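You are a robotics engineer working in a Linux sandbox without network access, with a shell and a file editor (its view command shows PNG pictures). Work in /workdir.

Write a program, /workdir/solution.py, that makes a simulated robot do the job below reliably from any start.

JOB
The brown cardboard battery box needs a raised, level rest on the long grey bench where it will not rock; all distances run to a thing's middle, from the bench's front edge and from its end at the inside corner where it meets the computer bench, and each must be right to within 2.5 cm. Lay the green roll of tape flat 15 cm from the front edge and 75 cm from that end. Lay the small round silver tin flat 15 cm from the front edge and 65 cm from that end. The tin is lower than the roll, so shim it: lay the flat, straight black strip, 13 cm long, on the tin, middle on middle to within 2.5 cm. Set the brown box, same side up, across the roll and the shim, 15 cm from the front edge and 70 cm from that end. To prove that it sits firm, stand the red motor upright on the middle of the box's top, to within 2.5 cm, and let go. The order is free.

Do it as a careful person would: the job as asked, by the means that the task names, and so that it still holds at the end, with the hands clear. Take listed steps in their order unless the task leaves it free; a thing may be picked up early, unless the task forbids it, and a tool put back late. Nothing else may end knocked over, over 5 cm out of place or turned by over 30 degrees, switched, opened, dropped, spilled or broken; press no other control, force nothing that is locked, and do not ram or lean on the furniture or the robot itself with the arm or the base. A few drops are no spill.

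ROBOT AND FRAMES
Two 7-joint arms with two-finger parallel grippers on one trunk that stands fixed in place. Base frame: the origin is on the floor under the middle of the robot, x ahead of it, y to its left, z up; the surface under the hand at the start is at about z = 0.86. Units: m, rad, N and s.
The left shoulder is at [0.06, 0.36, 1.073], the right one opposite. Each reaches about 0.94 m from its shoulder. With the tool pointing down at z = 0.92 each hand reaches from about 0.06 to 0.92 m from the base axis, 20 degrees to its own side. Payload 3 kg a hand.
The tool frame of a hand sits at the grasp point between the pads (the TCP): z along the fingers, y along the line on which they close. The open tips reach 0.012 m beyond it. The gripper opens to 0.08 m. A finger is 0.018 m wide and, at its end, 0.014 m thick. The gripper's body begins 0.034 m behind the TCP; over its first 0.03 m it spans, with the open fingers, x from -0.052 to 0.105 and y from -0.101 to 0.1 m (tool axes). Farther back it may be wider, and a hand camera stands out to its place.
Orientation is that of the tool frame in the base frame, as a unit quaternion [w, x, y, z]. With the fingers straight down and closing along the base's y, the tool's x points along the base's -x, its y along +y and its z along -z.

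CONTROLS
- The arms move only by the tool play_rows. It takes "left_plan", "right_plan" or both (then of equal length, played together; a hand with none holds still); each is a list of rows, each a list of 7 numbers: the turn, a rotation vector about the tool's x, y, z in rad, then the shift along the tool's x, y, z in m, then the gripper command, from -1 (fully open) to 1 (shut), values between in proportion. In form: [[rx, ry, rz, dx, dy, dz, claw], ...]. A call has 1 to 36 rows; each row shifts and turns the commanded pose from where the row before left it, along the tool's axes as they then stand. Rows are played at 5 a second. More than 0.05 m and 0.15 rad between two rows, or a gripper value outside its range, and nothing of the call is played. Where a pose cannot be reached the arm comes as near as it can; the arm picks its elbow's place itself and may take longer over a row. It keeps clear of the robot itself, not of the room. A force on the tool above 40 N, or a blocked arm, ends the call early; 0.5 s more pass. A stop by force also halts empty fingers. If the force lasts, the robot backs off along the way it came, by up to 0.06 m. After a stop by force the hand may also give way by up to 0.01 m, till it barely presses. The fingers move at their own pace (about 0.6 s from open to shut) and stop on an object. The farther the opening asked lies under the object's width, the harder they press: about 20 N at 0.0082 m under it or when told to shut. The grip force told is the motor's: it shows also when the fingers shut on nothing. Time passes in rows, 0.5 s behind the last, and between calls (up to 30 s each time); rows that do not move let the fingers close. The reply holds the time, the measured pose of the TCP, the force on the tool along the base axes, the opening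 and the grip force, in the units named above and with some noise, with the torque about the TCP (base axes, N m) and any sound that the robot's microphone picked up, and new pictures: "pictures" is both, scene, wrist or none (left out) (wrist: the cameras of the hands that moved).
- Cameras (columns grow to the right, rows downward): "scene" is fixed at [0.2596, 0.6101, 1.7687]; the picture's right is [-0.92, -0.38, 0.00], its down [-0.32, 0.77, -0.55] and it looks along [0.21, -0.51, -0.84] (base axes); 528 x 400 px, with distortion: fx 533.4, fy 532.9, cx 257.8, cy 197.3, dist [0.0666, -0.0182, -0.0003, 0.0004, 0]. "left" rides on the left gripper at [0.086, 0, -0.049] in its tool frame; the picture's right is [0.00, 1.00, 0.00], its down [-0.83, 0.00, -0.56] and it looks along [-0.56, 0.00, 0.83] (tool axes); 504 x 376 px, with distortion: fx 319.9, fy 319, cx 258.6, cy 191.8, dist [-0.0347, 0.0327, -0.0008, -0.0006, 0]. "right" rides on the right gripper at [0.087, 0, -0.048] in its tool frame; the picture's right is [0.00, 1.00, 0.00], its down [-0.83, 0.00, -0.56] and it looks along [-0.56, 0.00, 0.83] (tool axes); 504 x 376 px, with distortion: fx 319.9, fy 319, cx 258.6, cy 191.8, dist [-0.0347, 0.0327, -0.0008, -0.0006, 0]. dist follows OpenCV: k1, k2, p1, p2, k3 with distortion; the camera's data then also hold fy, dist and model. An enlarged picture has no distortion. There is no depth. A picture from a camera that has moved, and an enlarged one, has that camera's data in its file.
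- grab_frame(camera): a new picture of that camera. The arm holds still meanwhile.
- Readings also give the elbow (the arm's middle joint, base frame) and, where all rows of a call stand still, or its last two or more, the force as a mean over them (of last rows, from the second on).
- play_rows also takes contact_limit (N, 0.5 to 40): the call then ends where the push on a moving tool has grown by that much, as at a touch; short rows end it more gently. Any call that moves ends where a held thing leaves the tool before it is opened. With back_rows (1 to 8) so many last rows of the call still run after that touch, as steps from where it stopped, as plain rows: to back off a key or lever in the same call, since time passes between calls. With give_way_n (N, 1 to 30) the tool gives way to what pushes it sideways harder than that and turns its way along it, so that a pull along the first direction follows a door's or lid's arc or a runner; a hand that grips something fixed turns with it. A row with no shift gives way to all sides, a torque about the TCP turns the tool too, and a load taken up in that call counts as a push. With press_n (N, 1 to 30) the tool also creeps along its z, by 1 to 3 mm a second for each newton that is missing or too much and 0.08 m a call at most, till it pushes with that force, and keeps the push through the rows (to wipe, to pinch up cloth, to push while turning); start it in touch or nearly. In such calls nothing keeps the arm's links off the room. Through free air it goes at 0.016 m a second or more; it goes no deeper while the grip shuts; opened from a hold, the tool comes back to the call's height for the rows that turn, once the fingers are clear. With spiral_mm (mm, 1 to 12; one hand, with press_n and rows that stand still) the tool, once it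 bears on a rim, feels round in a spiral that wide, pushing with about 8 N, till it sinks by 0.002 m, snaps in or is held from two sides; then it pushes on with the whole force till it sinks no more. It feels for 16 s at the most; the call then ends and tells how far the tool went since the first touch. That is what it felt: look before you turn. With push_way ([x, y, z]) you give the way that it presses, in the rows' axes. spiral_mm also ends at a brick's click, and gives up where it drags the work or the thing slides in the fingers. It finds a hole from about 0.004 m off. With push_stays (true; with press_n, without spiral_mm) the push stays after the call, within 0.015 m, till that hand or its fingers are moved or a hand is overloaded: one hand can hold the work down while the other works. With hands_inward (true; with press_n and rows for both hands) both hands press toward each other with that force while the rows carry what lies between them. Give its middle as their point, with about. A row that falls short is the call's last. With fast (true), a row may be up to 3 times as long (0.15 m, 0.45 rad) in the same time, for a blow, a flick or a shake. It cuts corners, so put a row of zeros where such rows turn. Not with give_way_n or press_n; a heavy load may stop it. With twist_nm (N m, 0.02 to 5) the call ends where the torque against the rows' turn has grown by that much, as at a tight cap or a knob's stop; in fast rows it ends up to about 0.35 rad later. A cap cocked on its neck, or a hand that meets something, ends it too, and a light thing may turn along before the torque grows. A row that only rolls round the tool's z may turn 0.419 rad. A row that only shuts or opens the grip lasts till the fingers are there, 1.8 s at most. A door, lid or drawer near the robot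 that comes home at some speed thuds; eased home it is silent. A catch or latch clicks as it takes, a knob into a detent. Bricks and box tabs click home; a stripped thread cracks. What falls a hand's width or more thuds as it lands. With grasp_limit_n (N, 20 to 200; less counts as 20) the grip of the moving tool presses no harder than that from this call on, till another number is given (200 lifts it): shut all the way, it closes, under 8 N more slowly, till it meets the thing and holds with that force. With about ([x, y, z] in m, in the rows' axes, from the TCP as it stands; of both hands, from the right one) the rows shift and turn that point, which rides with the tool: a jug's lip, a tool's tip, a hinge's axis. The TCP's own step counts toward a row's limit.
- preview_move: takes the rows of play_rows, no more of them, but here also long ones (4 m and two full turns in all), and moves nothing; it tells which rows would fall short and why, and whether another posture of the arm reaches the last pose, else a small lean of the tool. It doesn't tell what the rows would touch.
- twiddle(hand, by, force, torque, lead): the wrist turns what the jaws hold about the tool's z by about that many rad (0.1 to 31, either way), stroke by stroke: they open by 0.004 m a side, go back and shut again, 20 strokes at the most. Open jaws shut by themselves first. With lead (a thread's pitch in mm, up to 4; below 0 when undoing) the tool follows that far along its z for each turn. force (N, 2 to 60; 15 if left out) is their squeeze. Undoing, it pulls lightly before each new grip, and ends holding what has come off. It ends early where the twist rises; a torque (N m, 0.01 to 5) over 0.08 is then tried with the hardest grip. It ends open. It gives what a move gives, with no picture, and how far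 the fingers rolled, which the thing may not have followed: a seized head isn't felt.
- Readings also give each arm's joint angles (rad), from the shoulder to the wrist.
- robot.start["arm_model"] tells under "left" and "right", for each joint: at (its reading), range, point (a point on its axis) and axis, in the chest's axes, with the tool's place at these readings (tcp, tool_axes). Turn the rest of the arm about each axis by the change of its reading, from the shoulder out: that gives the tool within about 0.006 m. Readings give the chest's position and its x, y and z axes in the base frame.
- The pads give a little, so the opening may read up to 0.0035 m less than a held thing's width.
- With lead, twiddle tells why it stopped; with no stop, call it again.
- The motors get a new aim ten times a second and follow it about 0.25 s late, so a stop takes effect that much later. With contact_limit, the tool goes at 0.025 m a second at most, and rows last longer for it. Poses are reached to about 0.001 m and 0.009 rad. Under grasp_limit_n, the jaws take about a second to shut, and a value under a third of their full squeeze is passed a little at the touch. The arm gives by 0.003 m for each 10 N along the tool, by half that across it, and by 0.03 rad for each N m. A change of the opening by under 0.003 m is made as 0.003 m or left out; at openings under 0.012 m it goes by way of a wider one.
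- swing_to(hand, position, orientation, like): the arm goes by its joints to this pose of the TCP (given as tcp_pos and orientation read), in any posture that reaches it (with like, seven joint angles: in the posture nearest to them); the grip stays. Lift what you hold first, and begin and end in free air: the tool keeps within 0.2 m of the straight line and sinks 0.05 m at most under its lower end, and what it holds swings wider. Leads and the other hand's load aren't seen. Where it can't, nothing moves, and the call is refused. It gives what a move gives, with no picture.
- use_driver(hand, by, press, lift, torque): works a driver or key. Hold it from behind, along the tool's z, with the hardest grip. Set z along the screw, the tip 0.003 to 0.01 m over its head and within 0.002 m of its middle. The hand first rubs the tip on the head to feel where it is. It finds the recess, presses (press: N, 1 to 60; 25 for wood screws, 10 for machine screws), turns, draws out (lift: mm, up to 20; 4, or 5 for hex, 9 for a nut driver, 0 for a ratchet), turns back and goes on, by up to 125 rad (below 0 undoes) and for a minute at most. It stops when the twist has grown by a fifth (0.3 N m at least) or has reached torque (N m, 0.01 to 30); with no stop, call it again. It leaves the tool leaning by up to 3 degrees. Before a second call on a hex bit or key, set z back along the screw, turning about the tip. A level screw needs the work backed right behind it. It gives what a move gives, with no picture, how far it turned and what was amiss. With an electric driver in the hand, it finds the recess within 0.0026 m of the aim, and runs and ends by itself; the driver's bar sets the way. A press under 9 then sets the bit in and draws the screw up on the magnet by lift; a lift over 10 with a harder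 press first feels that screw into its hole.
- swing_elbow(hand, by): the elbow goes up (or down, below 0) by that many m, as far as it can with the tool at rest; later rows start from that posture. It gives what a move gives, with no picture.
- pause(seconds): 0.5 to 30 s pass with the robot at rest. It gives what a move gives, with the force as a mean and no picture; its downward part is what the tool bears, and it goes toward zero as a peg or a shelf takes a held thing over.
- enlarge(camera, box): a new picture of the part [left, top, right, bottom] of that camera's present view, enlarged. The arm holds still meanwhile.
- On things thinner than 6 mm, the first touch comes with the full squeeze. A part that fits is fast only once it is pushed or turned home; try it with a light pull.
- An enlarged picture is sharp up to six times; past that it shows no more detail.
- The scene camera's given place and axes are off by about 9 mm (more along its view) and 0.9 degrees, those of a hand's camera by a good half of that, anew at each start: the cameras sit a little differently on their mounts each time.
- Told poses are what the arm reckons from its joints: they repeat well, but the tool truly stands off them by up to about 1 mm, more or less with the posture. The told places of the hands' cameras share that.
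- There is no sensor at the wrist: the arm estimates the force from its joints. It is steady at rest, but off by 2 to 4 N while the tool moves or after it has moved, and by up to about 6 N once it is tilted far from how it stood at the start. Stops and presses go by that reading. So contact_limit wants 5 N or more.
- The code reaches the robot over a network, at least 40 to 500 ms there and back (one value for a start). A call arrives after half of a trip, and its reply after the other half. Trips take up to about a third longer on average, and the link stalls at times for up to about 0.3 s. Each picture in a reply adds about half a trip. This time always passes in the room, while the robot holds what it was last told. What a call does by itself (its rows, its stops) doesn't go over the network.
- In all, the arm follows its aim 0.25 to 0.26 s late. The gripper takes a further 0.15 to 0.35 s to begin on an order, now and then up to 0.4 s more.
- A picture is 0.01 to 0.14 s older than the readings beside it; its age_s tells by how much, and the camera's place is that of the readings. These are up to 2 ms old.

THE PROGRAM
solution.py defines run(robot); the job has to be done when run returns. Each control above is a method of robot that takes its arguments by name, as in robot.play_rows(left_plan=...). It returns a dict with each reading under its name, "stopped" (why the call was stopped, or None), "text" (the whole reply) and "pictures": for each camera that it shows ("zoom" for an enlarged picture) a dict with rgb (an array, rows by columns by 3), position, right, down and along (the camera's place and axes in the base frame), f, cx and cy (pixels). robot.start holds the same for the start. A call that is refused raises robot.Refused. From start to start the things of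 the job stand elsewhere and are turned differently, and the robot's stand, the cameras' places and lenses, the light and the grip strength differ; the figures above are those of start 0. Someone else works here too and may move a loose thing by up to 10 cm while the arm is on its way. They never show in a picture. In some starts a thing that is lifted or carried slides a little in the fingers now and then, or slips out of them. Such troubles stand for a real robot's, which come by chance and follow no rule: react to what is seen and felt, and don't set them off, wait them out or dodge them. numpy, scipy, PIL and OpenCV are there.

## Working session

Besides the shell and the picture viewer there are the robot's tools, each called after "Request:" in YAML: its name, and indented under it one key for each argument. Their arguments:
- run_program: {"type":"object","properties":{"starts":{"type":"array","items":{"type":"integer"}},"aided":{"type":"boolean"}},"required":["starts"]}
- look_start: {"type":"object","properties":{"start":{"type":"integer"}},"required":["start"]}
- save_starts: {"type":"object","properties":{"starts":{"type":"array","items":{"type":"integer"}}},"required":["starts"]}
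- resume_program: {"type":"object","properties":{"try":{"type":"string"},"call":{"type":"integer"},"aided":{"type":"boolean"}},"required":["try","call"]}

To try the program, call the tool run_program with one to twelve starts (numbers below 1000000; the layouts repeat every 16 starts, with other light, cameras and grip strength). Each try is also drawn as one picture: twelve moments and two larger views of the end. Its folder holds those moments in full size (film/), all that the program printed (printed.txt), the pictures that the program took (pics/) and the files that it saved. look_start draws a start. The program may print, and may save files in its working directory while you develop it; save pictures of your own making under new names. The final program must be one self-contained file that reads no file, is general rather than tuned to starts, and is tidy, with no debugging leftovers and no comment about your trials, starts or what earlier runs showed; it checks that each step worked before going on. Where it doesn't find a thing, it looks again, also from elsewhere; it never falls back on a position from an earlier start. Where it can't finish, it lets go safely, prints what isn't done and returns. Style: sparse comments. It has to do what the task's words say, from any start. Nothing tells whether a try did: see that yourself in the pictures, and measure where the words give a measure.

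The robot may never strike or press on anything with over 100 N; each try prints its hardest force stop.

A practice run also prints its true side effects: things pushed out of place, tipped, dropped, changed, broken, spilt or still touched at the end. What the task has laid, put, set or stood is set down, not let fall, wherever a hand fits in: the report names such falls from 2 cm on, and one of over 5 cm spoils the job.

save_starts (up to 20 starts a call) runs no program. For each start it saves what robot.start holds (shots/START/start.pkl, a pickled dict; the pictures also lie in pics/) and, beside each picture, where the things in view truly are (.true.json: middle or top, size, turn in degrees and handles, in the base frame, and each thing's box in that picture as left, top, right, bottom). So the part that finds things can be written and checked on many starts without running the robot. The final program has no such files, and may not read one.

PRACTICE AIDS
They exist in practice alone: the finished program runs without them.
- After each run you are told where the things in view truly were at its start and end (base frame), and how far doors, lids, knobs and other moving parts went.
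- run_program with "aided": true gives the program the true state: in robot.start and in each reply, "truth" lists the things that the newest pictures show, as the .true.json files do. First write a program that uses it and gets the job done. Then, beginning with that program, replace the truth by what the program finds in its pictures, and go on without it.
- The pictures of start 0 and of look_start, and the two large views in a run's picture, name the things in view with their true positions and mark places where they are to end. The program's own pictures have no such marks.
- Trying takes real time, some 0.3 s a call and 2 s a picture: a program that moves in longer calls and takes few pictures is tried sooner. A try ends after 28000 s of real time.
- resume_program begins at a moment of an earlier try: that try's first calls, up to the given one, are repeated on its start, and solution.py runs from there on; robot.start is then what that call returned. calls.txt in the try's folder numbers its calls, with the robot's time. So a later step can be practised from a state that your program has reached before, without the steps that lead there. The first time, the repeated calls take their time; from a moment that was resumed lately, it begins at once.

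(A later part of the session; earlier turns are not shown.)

Request:
run_program:
  starts: [112,113,114,115,116,117,118,119]

```text
start 112: the program ran to its end; ended at 284 s after 126 calls; force stops 0; side effects: none; picture: runs/020_start112/film.png
truly, at the start (base frame, m): insulating tape middle [0.5, 0.03, 0.869], turned 180.0 degrees; solder paste tin middle [0.52, -0.12, 0.867], turned 180.0 degrees; frame arm middle [0.29, 0.05, 0.862], turned -90.0 degrees; battery box middle [0.465, 0.38, 1.01], turned -176.0 degrees; brushless motor middle [0.492, -0.25, 0.879], turned 180.0 degrees; black mapping drone second propeller middle [0.62, 0.18, 1.001], turned to 0.0 degrees (shut 0.0, open 360.0); grey inspection drone first propeller middle [0.575, 0.585, 1.12], turned to 0.0 degrees (shut 0.0, open 360.0); black mapping drone middle [0.455, 0.38, 0.927], turned 180.0 degrees; telemetry radio middle [0.56, -0.513, 1.02], turned 180.0 degrees; grey inspection drone fourth propeller middle [0.335, 0.585, 1.12], turned to 0.0 degrees (shut 0.0, open 360.0); black mapping drone first propeller middle [0.29, 0.18, 1.001], turned to -0.0 degrees (shut 0.0, open 360.0); black mapping drone third propeller middle [0.62, 0.58, 1.001], turned to 0.0 degrees (shut 0.0, open 360.0); gimbal box middle [0.51, -0.5, 0.915], turned -178.0 degrees
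truly, at the end (base frame, m): insulating tape middle [0.348, -0.08, 0.87], turned -165.0 degrees; solder paste tin middle [0.348, -0.18, 0.867], turned 176.0 degrees; frame arm middle [0.35, -0.181, 0.876], turned -179.0 degrees; battery box middle [0.349, -0.131, 0.909], turned 90.0 degrees; brushless motor middle [0.34, -0.129, 0.958], turned 165.0 degrees; grey inspection drone fourth propeller middle [0.335, 0.585, 1.12], turned to 0.0 degrees (shut 0.0, open 360.0); grey inspection drone first propeller middle [0.575, 0.585, 1.12], turned to 0.0 degrees (shut 0.0, open 360.0); telemetry radio middle [0.56, -0.513, 1.02], turned 180.0 degrees; black mapping drone middle [0.455, 0.38, 0.927], turned 180.0 degrees; black mapping drone first propeller middle [0.29, 0.18, 1.001], turned to 0.0 degrees (shut 0.0, open 360.0); gimbal box middle [0.51, -0.5, 0.915], turned -178.0 degrees; black mapping drone third propeller middle [0.62, 0.58, 1.001], turned to 0.0 degrees (shut 0.0, open 360.0); speed controller middle [0.29, -0.44, 0.865], turned -150.0 degrees; black mapping drone second propeller middle [0.62, 0.18, 1.001], turned to 0.0 degrees (shut 0.0, open 360.0)
truly, parts that move: black mapping drone second propeller turns from 0 (shut) to 360 (open) degrees: 0 at the start, 0 to 0 on the way, 0 at the end; grey inspection drone first propeller turns from 0 (shut) to 360 (open) degrees: 0 at the start, 0 to 0 on the way, 0 at the end; grey inspection drone fourth propeller turns from 0 (shut) to 360 (open) degrees: 0 at the start, 0 to 0 on the way, 0 at the end; black mapping drone first propeller turns from 0 (shut) to 360 (open) degrees: -0 at the start, -0 to -0 on the way, 0 at the end; black mapping drone third propeller turns from 0 (shut) to 360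 (open) degrees: 0 at the start, 0 to 0 on the way, 0 at the end; black mapping drone fourth propeller turns from 0 (shut) to 360 (open) degrees: -0 at the start, -0 to -0 on the way, -0 at the end; copier copy button slides from 0 (shut) to 4 (open) mm: -0 at the start, -0 to -0 on the way, -0 at the end
Setback: the tin is not where it was.
The job is done.

start 113: the program ran to its end; ended at 260 s after 118 calls; force stops 0; side effects: none; picture: runs/020_start113/film.png
truly, at the start (base frame, m): insulating tape middle [0.6, -0.02, 0.869], turned 180.0 degrees; drone bench top [0.54, 0.6, 0.86], turned 180.0 degrees; solder paste tin middle [0.62, -0.17, 0.867], turned 180.0 degrees; frame arm middle [0.39, 0.0, 0.862], turned -90.0 degrees; battery box middle [0.565, 0.33, 1.01], turned -176.0 degrees; brushless motor middle [0.592, -0.3, 0.879], turned 180.0 degrees; black mapping drone second propeller middle [0.72, 0.13, 1.001], turned to 0.0 degrees (shut 0.0, open 360.0); black mapping drone first propeller middle [0.39, 0.13, 1.001], turned to -0.0 degrees (shut 0.0, open 360.0); black mapping drone middle [0.555, 0.33, 0.927], turned 180.0 degrees; grey inspection drone first propeller middle [0.675, 0.535, 1.12], turned to 0.0 degrees (shut 0.0, open 360.0); grey inspection drone fourth propeller middle [0.435, 0.535, 1.12], turned to 0.0 degrees (shut 0.0, open 360.0); black mapping drone third propeller middle [0.72, 0.53, 1.001], turned to 0.0 degrees (shut 0.0, open 360.0); black mapping drone fourth propeller middle [0.39, 0.53, 1.001], turned to -0.0 degrees (shut 0.0, open 360.0); telemetry radio middle [0.66, -0.563, 1.02], turned 180.0 degrees; speed controller middle [0.39, -0.49, 0.865], turned -150.0 degrees
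truly, at the end (base frame, m): insulating tape middle [0.45, -0.13, 0.87], turned 165.0 degrees; drone bench top [0.54, 0.6, 0.86], turned 180.0 degrees; solder paste tin middle [0.449, -0.232, 0.867], turned 165.0 degrees; frame arm middle [0.45, -0.236, 0.876], turned 179.0 degrees; battery box middle [0.45, -0.182, 0.909], turned 90.0 degrees; brushless motor middle [0.443, -0.179, 0.958], turned 165.0 degrees; grey inspection drone fourth propeller middle [0.435, 0.535, 1.12], turned to 0.0 degrees (shut 0.0, open 360.0); black mapping drone fourth propeller middle [0.39, 0.53, 1.001], turned to -0.0 degrees (shut 0.0, open 360.0); grey inspection drone first propeller middle [0.675, 0.535, 1.12], turned to 0.0 degrees (shut 0.0, open 360.0); black mapping drone first propeller middle [0.39, 0.13, 1.001], turned to -0.0 degrees (shut 0.0, open 360.0); black mapping drone middle [0.555, 0.33, 0.927], turned 180.0 degrees; speed controller middle [0.39, -0.49, 0.865], turned -150.0 degrees; grey inspection drone middle [0.555, 0.735, 0.986], turned -90.0 degrees; telemetry radio middle [0.66, -0.563, 1.02], turned 180.0 degrees
truly, parts that move: black mapping drone second propeller turns from 0 (shut) to 360 (open) degrees: 0 at the start, 0 to 0 on the way, -0 at the end; black mapping drone first propeller turns from 0 (shut) to 360 (open) degrees: -0 at the start, -0 to -0 on the way, -0 at the end; grey inspection drone first propeller turns from 0 (shut) to 360 (open) degrees: 0 at the start, 0 to 0 on the way, 0 at the end; grey inspection drone fourth propeller turns from 0 (shut) to 360 (open) degrees: 0 at the start, 0 to 0 on the way, 0 at the end; black mapping drone third propeller turns from 0 (shut) to 360 (open) degrees: 0 at the start, 0 to 0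 on the way, -0 at the end; black mapping drone fourth propeller turns from 0 (shut) to 360 (open) degrees: -0 at the start, -0 to -0 on the way, -0 at the end
The job is done.

start 114: the program ran to its end; ended at 249 s after 118 calls; force stops 0; side effects: none; picture: runs/020_start114/film.png
truly, at the start (base frame, m): insulating tape middle [0.5, 0.03, 0.869], turned -180.0 degrees; solder paste tin middle [0.52, -0.12, 0.867], turned -180.0 degrees; frame arm middle [0.29, 0.05, 0.862], turned -90.0 degrees; battery box middle [0.465, 0.38, 1.01], turned -176.0 degrees; brushless motor middle [0.492, -0.25, 0.879], turned -180.0 degrees; black mapping drone second propeller middle [0.62, 0.18, 1.001], turned to 0.0 degrees (shut 0.0, open 360.0); black mapping drone first propeller middle [0.29, 0.18, 1.001], turned to -0.0 degrees (shut 0.0, open 360.0); grey inspection drone first propeller middle [0.575, 0.585, 1.12], turned to 0.0 degrees (shut 0.0, open 360.0); black mapping drone middle [0.455, 0.38, 0.927], turned -180.0 degrees; grey inspection drone fourth propeller middle [0.335, 0.585, 1.12], turned to 0.0 degrees (shut 0.0, open 360.0)
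truly, at the end (base frame, m): insulating tape middle [0.348, -0.08, 0.87], turned -165.0 degrees; solder paste tin middle [0.347, -0.179, 0.867], turned 165.0 degrees; frame arm middle [0.348, -0.181, 0.876], turned -178.0 degrees; battery box middle [0.349, -0.128, 0.909], turned 90.0 degrees; brushless motor middle [0.341, -0.129, 0.958], turned 180.0 degrees; grey inspection drone fourth propeller middle [0.335, 0.585, 1.12], turned to 0.0 degrees (shut 0.0, open 360.0); grey inspection drone first propeller middle [0.575, 0.585, 1.12], turned to 0.0 degrees (shut 0.0, open 360.0); telemetry radio middle [0.56, -0.512, 1.02], turned -180.0 degrees; black mapping drone middle [0.455, 0.38, 0.927], turned -180.0 degrees; black mapping drone first propeller middle [0.29, 0.18, 1.001], turned to -0.0 degrees (shut 0.0, open 360.0); gimbal box middle [0.51, -0.5, 0.915], turned -178.0 degrees; black mapping drone third propeller middle [0.62, 0.58, 1.001], turned to -0.0 degrees (shut 0.0, open 360.0); speed controller middle [0.29, -0.44, 0.865], turned -150.0 degrees; grey inspection drone middle [0.455, 0.785, 0.986], turned -90.0 degrees
truly, parts that move: black mapping drone second propeller turns from 0 (shut) to 360 (open) degrees: 0 at the start, 0 to 0 on the way, -0 at the end; black mapping drone first propeller turns from 0 (shut) to 360 (open) degrees: -0 at the start, -0 to -0 on the way, -0 at the end; grey inspection drone first propeller turns from 0 (shut) to 360 (open) degrees: 0 at the start, 0 to 0 on the way, 0 at the end; grey inspection drone fourth propeller turns from 0 (shut) to 360 (open) degrees: 0 at the start, 0 to 0 on the way, 0 at the end; black mapping drone third propeller turns from 0 (shut) to 360 (open) degrees: 0 at the start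, 0 to 0 on the way, -0 at the end; black mapping drone fourth propeller turns from 0 (shut) to 360 (open) degrees: -0 at the start, -0 to -0 on the way, -0 at the end; copier copy button slides from 0 (shut) to 4 (open) mm: -0 at the start, -0 to -0 on the way, -0 at the end
The job is done.

start 115: the program ran to its end; ended at 295 s after 125 calls; force stops 0; side effects: none; picture: runs/020_start115/film.png
truly, at the start (base frame, m): insulating tape middle [0.55, 0.03, 0.869], turned 180.0 degrees; solder paste tin middle [0.57, -0.12, 0.867], turned 180.0 degrees; frame arm middle [0.34, 0.05, 0.862], turned -90.0 degrees; battery box middle [0.515, 0.38, 1.01], turned -176.0 degrees; brushless motor middle [0.542, -0.25, 0.879], turned 180.0 degrees; black mapping drone first propeller middle [0.34, 0.18, 1.001], turned to -0.0 degrees (shut 0.0, open 360.0); black mapping drone second propeller middle [0.67, 0.18, 1.001], turned to 0.0 degrees (shut 0.0, open 360.0); black mapping drone middle [0.505, 0.38, 0.927], turned 180.0 degrees; grey inspection drone fourth propeller middle [0.385, 0.585, 1.12], turned to 0.0 degrees (shut 0.0, open 360.0); grey inspection drone first propeller middle [0.625, 0.585, 1.12], turned to 0.0 degrees (shut 0.0, open 360.0); black mapping drone third propeller middle [0.67, 0.58, 1.001], turned to 0.0 degrees (shut 0.0, open 360.0); telemetry radio middle [0.61, -0.513, 1.02], turned 180.0 degrees
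truly, at the end (base frame, m): insulating tape middle [0.399, -0.079, 0.87], turned -165.0 degrees; solder paste tin middle [0.4, -0.178, 0.867], turned -135.0 degrees; frame arm middle [0.399, -0.18, 0.876], turned 179.0 degrees; battery box middle [0.4, -0.129, 0.909], turned 90.0 degrees; brushless motor middle [0.392, -0.13, 0.958], turned 180.0 degrees; grey inspection drone fourth propeller middle [0.385, 0.585, 1.12], turned to 0.0 degrees (shut 0.0, open 360.0); grey inspection drone first propeller middle [0.625, 0.585, 1.12], turned to 0.0 degrees (shut 0.0, open 360.0); black mapping drone first propeller middle [0.34, 0.18, 1.001], turned to 0.0 degrees (shut 0.0, open 360.0); black mapping drone middle [0.505, 0.38, 0.927], turned 180.0 degrees; telemetry radio middle [0.61, -0.513, 1.02], turned 180.0 degrees; gimbal box middle [0.56, -0.5, 0.915], turned -178.0 degrees; speed controller middle [0.34, -0.44, 0.865], turned -150.0 degrees; black mapping drone third propeller middle [0.67, 0.58, 1.001], turned to 0.0 degrees (shut 0.0, open 360.0)
truly, parts that move: black mapping drone first propeller turns from 0 (shut) to 360 (open) degrees: -0 at the start, -0 to -0 on the way, 0 at the end; black mapping drone second propeller turns from 0 (shut) to 360 (open) degrees: 0 at the start, 0 to 0 on the way, 0 at the end; grey inspection drone fourth propeller turns from 0 (shut) to 360 (open) degrees: 0 at the start, 0 to 0 on the way, 0 at the end; grey inspection drone first propeller turns from 0 (shut) to 360 (open) degrees: 0 at the start, 0 to 0 on the way, 0 at the end; black mapping drone third propeller turns from 0 (shut) to 360 (open) degrees: 0 at the start, 0 to 0 on the way, 0 at the end; black mapping drone fourth propeller turns from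 0 (shut) to 360 (open) degrees: -0 at the start, -0 to -0 on the way, -0 at the end; copier copy button slides from 0 (shut) to 4 (open) mm: -0 at the start, -0 to -0 on the way, -0 at the end
Setback: the tin is not where it was.
The job is done.

start 116: the program ran to its end; ended at 265 s after 124 calls; force stops 1, the hardest at 40 N; side effects: none; picture: runs/020_start116/film.png
truly, at the start (base frame, m): insulating tape middle [0.5, 0.08, 0.869], turned 180.0 degrees; solder paste tin middle [0.52, -0.07, 0.867], turned 180.0 degrees; frame arm middle [0.29, 0.1, 0.862], turned -90.0 degrees; battery box middle [0.465, 0.43, 1.01], turned -176.0 degrees; brushless motor middle [0.492, -0.2, 0.879], turned 180.0 degrees; black mapping drone second propeller middle [0.62, 0.23, 1.001], turned to 0.0 degrees (shut 0.0, open 360.0); grey inspection drone first propeller middle [0.575, 0.635, 1.12], turned to 0.0 degrees (shut 0.0, open 360.0); black mapping drone middle [0.455, 0.43, 0.927], turned 180.0 degrees; black mapping drone third propeller middle [0.62, 0.63, 1.001], turned to 0.0 degrees (shut 0.0, open 360.0); grey inspection drone fourth propeller middle [0.335, 0.635, 1.12], turned to 0.0 degrees (shut 0.0, open 360.0); black mapping drone first propeller middle [0.29, 0.23, 1.001], turned to -0.0 degrees (shut 0.0, open 360.0)
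truly, at the end (base frame, m): insulating tape middle [0.35, -0.029, 0.87], turned -165.0 degrees; solder paste tin middle [0.35, -0.129, 0.867], turned -150.0 degrees; frame arm middle [0.354, -0.127, 0.876], turned -179.0 degrees; battery box middle [0.35, -0.08, 0.909], turned 90.0 degrees; brushless motor middle [0.342, -0.08, 0.958], turned -180.0 degrees; grey inspection drone fourth propeller middle [0.335, 0.635, 1.12], turned to 0.0 degrees (shut 0.0, open 360.0); grey inspection drone first propeller middle [0.575, 0.635, 1.12], turned to 0.0 degrees (shut 0.0, open 360.0); telemetry radio middle [0.56, -0.463, 1.02], turned 180.0 degrees; black mapping drone first propeller middle [0.29, 0.23, 1.001], turned to -0.0 degrees (shut 0.0, open 360.0); black mapping drone middle [0.455, 0.43, 0.927], turned 180.0 degrees; gimbal box middle [0.51, -0.45, 0.915], turned -178.0 degrees; black mapping drone second propeller middle [0.62, 0.23, 1.001], turned to -0.0 degrees (shut 0.0, open 360.0); black mapping drone third propeller middle [0.62, 0.63, 1.001], turned to -0.0 degrees (shut 0.0, open 360.0); speed controller middle [0.29, -0.39, 0.865], turned -150.0 degrees
truly, parts that move: black mapping drone second propeller turns from 0 (shut) to 360 (open) degrees: 0 at the start, 0 to 0 on the way, -0 at the end; grey inspection drone first propeller turns from 0 (shut) to 360 (open) degrees: 0 at the start, 0 to 0 on the way, 0 at the end; black mapping drone third propeller turns from 0 (shut) to 360 (open) degrees: 0 at the start, 0 to 0 on the way, -0 at the end; grey inspection drone fourth propeller turns from 0 (shut) to 360 (open) degrees: 0 at the start, 0 to 0 on the way, 0 at the end; black mapping drone first propeller turns from 0 (shut) to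 360 (open) degrees: -0 at the start, -0 to -0 on the way, -0 at the end; copier copy button slides from 0 (shut) to 4 (open) mm: -0 at the start, -0 to -0 on the way, -0 at the end; copier power button slides from 0 (shut) to 4 (open) mm: -0 at the start, -0 to -0 on the way, -0 at the end
Setback: the left hand met something on its way down.
The job is done.

start 117: the program ran to its end; ended at 252 s after 118 calls; force stops 0; side effects: none; picture: runs/020_start117/film.png
truly, at the start (base frame, m): insulating tape middle [0.6, -0.07, 0.869], turned 180.0 degrees; solder paste tin middle [0.62, -0.22, 0.867], turned 180.0 degrees; frame arm middle [0.39, -0.05, 0.862], turned -90.0 degrees; battery box middle [0.565, 0.28, 1.01], turned -176.0 degrees; brushless motor middle [0.592, -0.35, 0.879], turned 180.0 degrees; black mapping drone first propeller middle [0.39, 0.08, 1.001], turned to -0.0 degrees (shut 0.0, open 360.0); black mapping drone second propeller middle [0.72, 0.08, 1.001], turned to 0.0 degrees (shut 0.0, open 360.0); black mapping drone middle [0.555, 0.28, 0.927], turned 180.0 degrees; grey inspection drone fourth propeller middle [0.435, 0.485, 1.12], turned to 0.0 degrees (shut 0.0, open 360.0); speed controller middle [0.39, -0.54, 0.865], turned -150.0 degrees
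truly, at the end (base frame, m): insulating tape middle [0.448, -0.18, 0.87], turned 166.0 degrees; solder paste tin middle [0.45, -0.28, 0.867], turned 166.0 degrees; frame arm middle [0.451, -0.281, 0.876], turned -179.0 degrees; battery box middle [0.45, -0.23, 0.909], turned 90.0 degrees; brushless motor middle [0.441, -0.23, 0.958], turned 180.0 degrees; grey inspection drone fourth propeller middle [0.435, 0.485, 1.12], turned to 0.0 degrees (shut 0.0, open 360.0); black mapping drone fourth propeller middle [0.39, 0.48, 1.001], turned to -0.0 degrees (shut 0.0, open 360.0); grey inspection drone first propeller middle [0.675, 0.485, 1.12], turned to 0.0 degrees (shut 0.0, open 360.0); black mapping drone middle [0.555, 0.28, 0.927], turned 180.0 degrees; speed controller middle [0.39, -0.54, 0.865], turned -150.0 degrees; black mapping drone first propeller middle [0.39, 0.08, 1.001], turned to -0.0 degrees (shut 0.0, open 360.0)
truly, parts that move: black mapping drone first propeller turns from 0 (shut) to 360 (open) degrees: -0 at the start, -0 to -0 on the way, -0 at the end; black mapping drone second propeller turns from 0 (shut) to 360 (open) degrees: 0 at the start, 0 to 0 on the way, -0 at the end; grey inspection drone fourth propeller turns from 0 (shut) to 360 (open) degrees: 0 at the start, 0 to 0 on the way, 0 at the end; grey inspection drone first propeller turns from 0 (shut) to 360 (open) degrees: 0 at the start, 0 to 0 on the way, 0 at the end; black mapping drone fourth propeller turns from 0 (shut) to 360 (open) degrees: -0 at the start, -0 to -0 on the way, -0 at the end; black mapping drone third propeller turns from 0 (shut) to 360 (open) degrees: 0 at the start, 0 to 0 on the way, -0 at the end
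The job is done.

start 118: the program ran to its end; ended at 263 s after 118 calls; force stops 0; side effects: none; picture: runs/020_start118/film.png
truly, at the start (base frame, m): insulating tape middle [0.5, 0.03, 0.869], turned 180.0 degrees; drone bench top [0.44, 0.65, 0.86], turned 180.0 degrees; solder paste tin middle [0.52, -0.12, 0.867], turned 180.0 degrees; frame arm middle [0.29, 0.05, 0.862], turned -90.0 degrees; battery box middle [0.465, 0.38, 1.01], turned -176.0 degrees; brushless motor middle [0.492, -0.25, 0.879], turned 180.0 degrees; black mapping drone second propeller middle [0.62, 0.18, 1.001], turned to 0.0 degrees (shut 0.0, open 360.0); black mapping drone first propeller middle [0.29, 0.18, 1.001], turned to -0.0 degrees (shut 0.0, open 360.0); black mapping drone middle [0.455, 0.38, 0.927], turned 180.0 degrees; telemetry radio middle [0.56, -0.513, 1.02], turned 180.0 degrees; grey inspection drone fourth propeller middle [0.335, 0.585, 1.12], turned to 0.0 degrees (shut 0.0, open 360.0); gimbal box middle [0.51, -0.5, 0.915], turned -178.0 degrees; black mapping drone third propeller middle [0.62, 0.58, 1.001], turned to 0.0 degrees (shut 0.0, open 360.0); black mapping drone fourth propeller middle [0.29, 0.58, 1.001], turned to -0.0 degrees (shut 0.0, open 360.0)
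truly, at the end (base frame, m): insulating tape middle [0.349, -0.079, 0.87], turned -165.0 degrees; drone bench top [0.44, 0.65, 0.86], turned 180.0 degrees; solder paste tin middle [0.349, -0.178, 0.867], turned 165.0 degrees; frame arm middle [0.345, -0.18, 0.876], turned -180.0 degrees; battery box middle [0.35, -0.128, 0.909], turned 90.0 degrees; brushless motor middle [0.342, -0.128, 0.958], turned -180.0 degrees; grey inspection drone fourth propeller middle [0.335, 0.585, 1.12], turned to 0.0 degrees (shut 0.0, open 360.0); grey inspection drone first propeller middle [0.575, 0.585, 1.12], turned to 0.0 degrees (shut 0.0, open 360.0); black mapping drone fourth propeller middle [0.29, 0.58, 1.001], turned to 0.0 degrees (shut 0.0, open 360.0); telemetry radio middle [0.56, -0.513, 1.02], turned 180.0 degrees; black mapping drone middle [0.455, 0.38, 0.927], turned 180.0 degrees; black mapping drone first propeller middle [0.29, 0.18, 1.001], turned to 0.0 degrees (shut 0.0, open 360.0); gimbal box middle [0.51, -0.5, 0.915], turned -178.0 degrees; black mapping drone third propeller middle [0.62, 0.58, 1.001], turned to 0.0 degrees (shut 0.0, open 360.0); speed controller middle [0.29, -0.44, 0.865], turned -150.0 degrees; grey inspection drone middle [0.455, 0.785, 0.986], turned -90.0 degrees
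truly, parts that move: black mapping drone second propeller turns from 0 (shut) to 360 (open) degrees: 0 at the start, 0 to 0 on the way, 0 at the end; black mapping drone first propeller turns from 0 (shut) to 360 (open) degrees: -0 at the start, -0 to -0 on the way, 0 at the end; grey inspection drone fourth propeller turns from 0 (shut) to 360 (open) degrees: 0 at the start, 0 to 0 on the way, 0 at the end; black mapping drone third propeller turns from 0 (shut) to 360 (open) degrees: 0 at the start, 0 to 0 on the way, 0 at the end; black mapping drone fourth propeller turns from 0 (shut) to 360 (open) degrees: -0 at the start, -0 to -0 on the way, 0 at the end; grey inspection drone first propeller turns from 0 (shut) to 360 (open) degrees: 0 at the start, 0 to 0 on the way, 0 at the end; copier copy button slides from 0 (shut) to 4 (open) mm: -0 at the start, -0 to -0 on the way, -0 at the end
The job is done.

start 119: the program ran to its end; ended at 285 s after 138 calls; force stops 0; side effects: none; picture: runs/020_start119/film.png
truly, at the start (base frame, m): insulating tape middle [0.5, -0.07, 0.869], turned -180.0 degrees; solder paste tin middle [0.52, -0.22, 0.867], turned -180.0 degrees; frame arm middle [0.29, -0.05, 0.862], turned -90.0 degrees; battery box middle [0.465, 0.28, 1.01], turned -176.0 degrees; brushless motor middle [0.492, -0.35, 0.879], turned -180.0 degrees; black mapping drone second propeller middle [0.62, 0.08, 1.001], turned to 0.0 degrees (shut 0.0, open 360.0); black mapping drone first propeller middle [0.29, 0.08, 1.001], turned to -0.0 degrees (shut 0.0, open 360.0); telemetry radio middle [0.56, -0.612, 1.02], turned -180.0 degrees; black mapping drone middle [0.455, 0.28, 0.927], turned -180.0 degrees;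 gimbal box middle [0.51, -0.6, 0.915], turned -178.0 degrees
truly, at the end (base frame, m): insulating tape middle [0.35, -0.181, 0.87], turned -150.0 degrees; solder paste tin middle [0.351, -0.28, 0.867], turned 135.0 degrees; frame arm middle [0.355, -0.281, 0.876], turned 0.0 degrees; battery box middle [0.349, -0.231, 0.909], turned 90.0 degrees; brushless motor middle [0.343, -0.229, 0.958], turned 165.0 degrees; grey inspection drone fourth propeller middle [0.335, 0.485, 1.12], turned to 0.0 degrees (shut 0.0, open 360.0); grey inspection drone first propeller middle [0.575, 0.485, 1.12], turned to 0.0 degrees (shut 0.0, open 360.0); black mapping drone fourth propeller middle [0.29, 0.48, 1.001], turned to 0.0 degrees (shut 0.0, open 360.0); black mapping drone third propeller middle [0.62, 0.48, 1.001], turned to 0.0 degrees (shut 0.0, open 360.0); black mapping drone middle [0.455, 0.28, 0.927], turned 180.0 degrees; telemetry radio middle [0.56, -0.612, 1.02], turned -180.0 degrees; gimbal box middle [0.51, -0.6, 0.915], turned -178.0 degrees
truly, parts that move: black mapping drone second propeller turns from 0 (shut) to 360 (open) degrees: 0 at the start, 0 to 0 on the way, 0 at the end; black mapping drone first propeller turns from 0 (shut) to 360 (open) degrees: -0 at the start, -0 to -0 on the way, 0 at the end; grey inspection drone first propeller turns from 0 (shut) to 360 (open) degrees: 0 at the start, 0 to 0 on the way, 0 at the end; grey inspection drone fourth propeller turns from 0 (shut) to 360 (open) degrees: 0 at the start, 0 to 0 on the way, 0 at the end; black mapping drone third propeller turns from 0 (shut) to 360 (open) degrees: 0 at the start, 0 to 0 on the way, 0 at the end; black mapping drone fourth propeller turns from 0 (shut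) to 360 (open) degrees: -0 at the start, -0 to -0 on the way, 0 at the end
The job is done.
```

View /workdir/runs/020_start116/film.png

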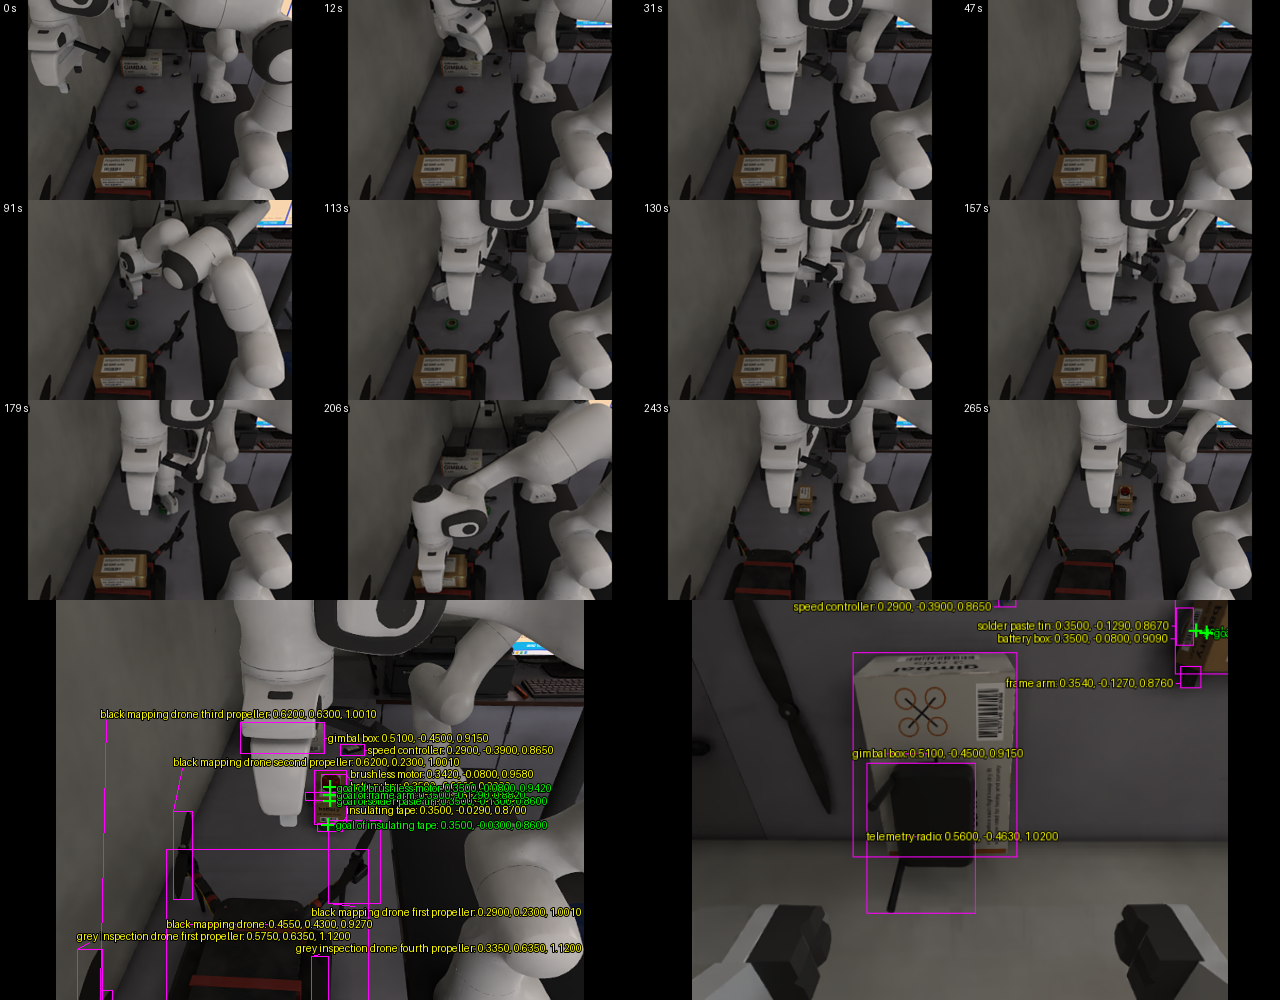

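```bash
cd /workdir && cat runs/020_start116/printed.txt; cat runs/020_start116/calls.txt | head -140; ls runs/020_start116 runs/020_start116/pics runs/020_start116/film
```

```text
Setback: the left hand met something on its way down.
The job is done.
1 0.1 s grab_frame
2 2.2 s play_rows
3 3.5 s play_rows
4 3.6 s grab_frame
5 4.8 s play_rows
6 4.9 s grab_frame
7 6.3 s play_rows
8 6.3 s grab_frame
9 8.7 s play_rows
10 8.8 s grab_frame
11 12.2 s play_rows
12 12.2 s grab_frame
13 16.1 s play_rows
14 16.2 s grab_frame
15 19.2 s play_rows
16 20.2 s grab_frame
17 21.8 s play_rows
18 23.0 s play_rows
19 23.1 s grab_frame
20 24.4 s play_rows
21 24.5 s grab_frame
22 25.9 s play_rows
23 25.9 s grab_frame
24 27.6 s play_rows
25 27.6 s grab_frame
26 31.1 s play_rows
27 31.2 s grab_frame
28 35.0 s play_rows
29 35.0 s grab_frame
30 38.0 s play_rows
31 47.0 s play_rows
32 47.0 s grab_frame
33 48.5 s play_rows
34 48.5 s grab_frame
35 51.5 s play_rows
36 85.0 s play_rows
37 85.0 s grab_frame
38 86.9 s play_rows
39 91.2 s play_rows
40 92.8 s play_rows
41 96.5 s play_rows
42 99.5 s play_rows
43 99.6 s grab_frame
44 101.4 s play_rows
45 107.0 s play_rows
46 107.0 s grab_frame
47 109.5 s play_rows
48 111.5 s play_rows
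49 112.7 s play_rows
50 114.3 s play_rows
51 115.9 s play_rows
52 118.4 s play_rows
53 120.0 s play_rows
54 122.3 s play_rows
55 123.9 s play_rows
56 124.9 s play_rows
57 125.0 s grab_frame
58 129.7 s play_rows
59 129.8 s grab_frame
60 132.0 s play_rows
61 133.6 s play_rows
62 139.5 s play_rows
63 139.5 s grab_frame
64 141.7 s play_rows
65 143.8 s play_rows
66 144.9 s play_rows
67 148.2 s play_rows
68 149.8 s play_rows
69 152.1 s play_rows
70 153.6 s play_rows
71 155.8 s play_rows
72 157.4 s play_rows
73 158.3 s play_rows
74 158.4 s grab_frame
75 162.9 s play_rows
76 163.0 s grab_frame
77 164.8 s play_rows
78 170.2 s play_rows
79 170.3 s grab_frame
80 172.9 s play_rows
81 175.0 s play_rows
82 176.3 s play_rows
83 177.9 s play_rows
84 179.5 s play_rows
85 181.7 s play_rows
86 183.1 s play_rows
87 185.5 s play_rows
88 187.0 s play_rows
89 188.0 s play_rows
90 188.1 s grab_frame
91 192.9 s play_rows
92 194.0 s play_rows
93 194.1 s grab_frame
94 196.5 s play_rows
95 202.0 s play_rows
96 202.1 s grab_frame
97 206.2 s play_rows
98 208.2 s play_rows
99 209.4 s play_rows
100 215.2 s play_rows
101 217.5 s play_rows
102 219.6 s play_rows
103 221.2 s play_rows
104 223.2 s play_rows
105 224.2 s play_rows
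106 224.3 s grab_frame
107 230.5 s play_rows
108 232.9 s play_rows
109 232.9 s grab_frame
110 234.7 s play_rows
111 239.6 s play_rows
112 239.6 s grab_frame
113 243.1 s play_rows
114 244.3 s play_rows
115 245.5 s play_rows
116 248.3 s play_rows
117 249.9 s play_rows
118 252.1 s play_rows
119 254.4 s play_rows
120 256.0 s play_rows
121 257.6 s play_rows
122 258.7 s play_rows
123 258.8 s grab_frame
124 264.5 s play_rows
runs/020_start116:
calls.txt
film
film.png
pics
printed.txt
solution.py

runs/020_start116/film:
00_0s.png
01_12s.png
02_31s.png
03_47s.png
04_91s.png
05_113s.png
06_130s.png
07_157s.png
08_179s.png
09_206s.png
10_243s.png
11_265s.png

runs/020_start116/pics:
000_left.json
000_left.png
000_right.json
000_right.png
000_scene.json
000_scene.png
001_left.json
001_left.png
004_left.json
004_left.png
006_left.json
006_left.png
009_left.json
009_left.png
011_left.json
011_left.png
014_left.json
014_left.png
016_left.json
016_left.png
019_right.json
019_right.png
022_right.json
022_right.png
025_right.json
025_right.png
027_right.json
027_right.png
029_right.json
029_right.png
032_right.json
032_right.png
034_right.json
034_right.png
039_right.json
039_right.png
041_right.json
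041_right.png
045_left.json
045_left.png
053_right.json
053_right.png
057_right.json
057_right.png
070_right.json
070_right.png
073_right.json
073_right.png
078_right.json
078_right.png
091_right.json
091_right.png
093_right.json
093_right.png
097_right.json
097_right.png
109_right.json
109_right.png
113_left.json
113_left.png
116_left.json
116_left.png
128_left.json
128_left.png
132_right.json
132_right.png
135_right.json
135_right.png
148_right.json
148_right.png
```

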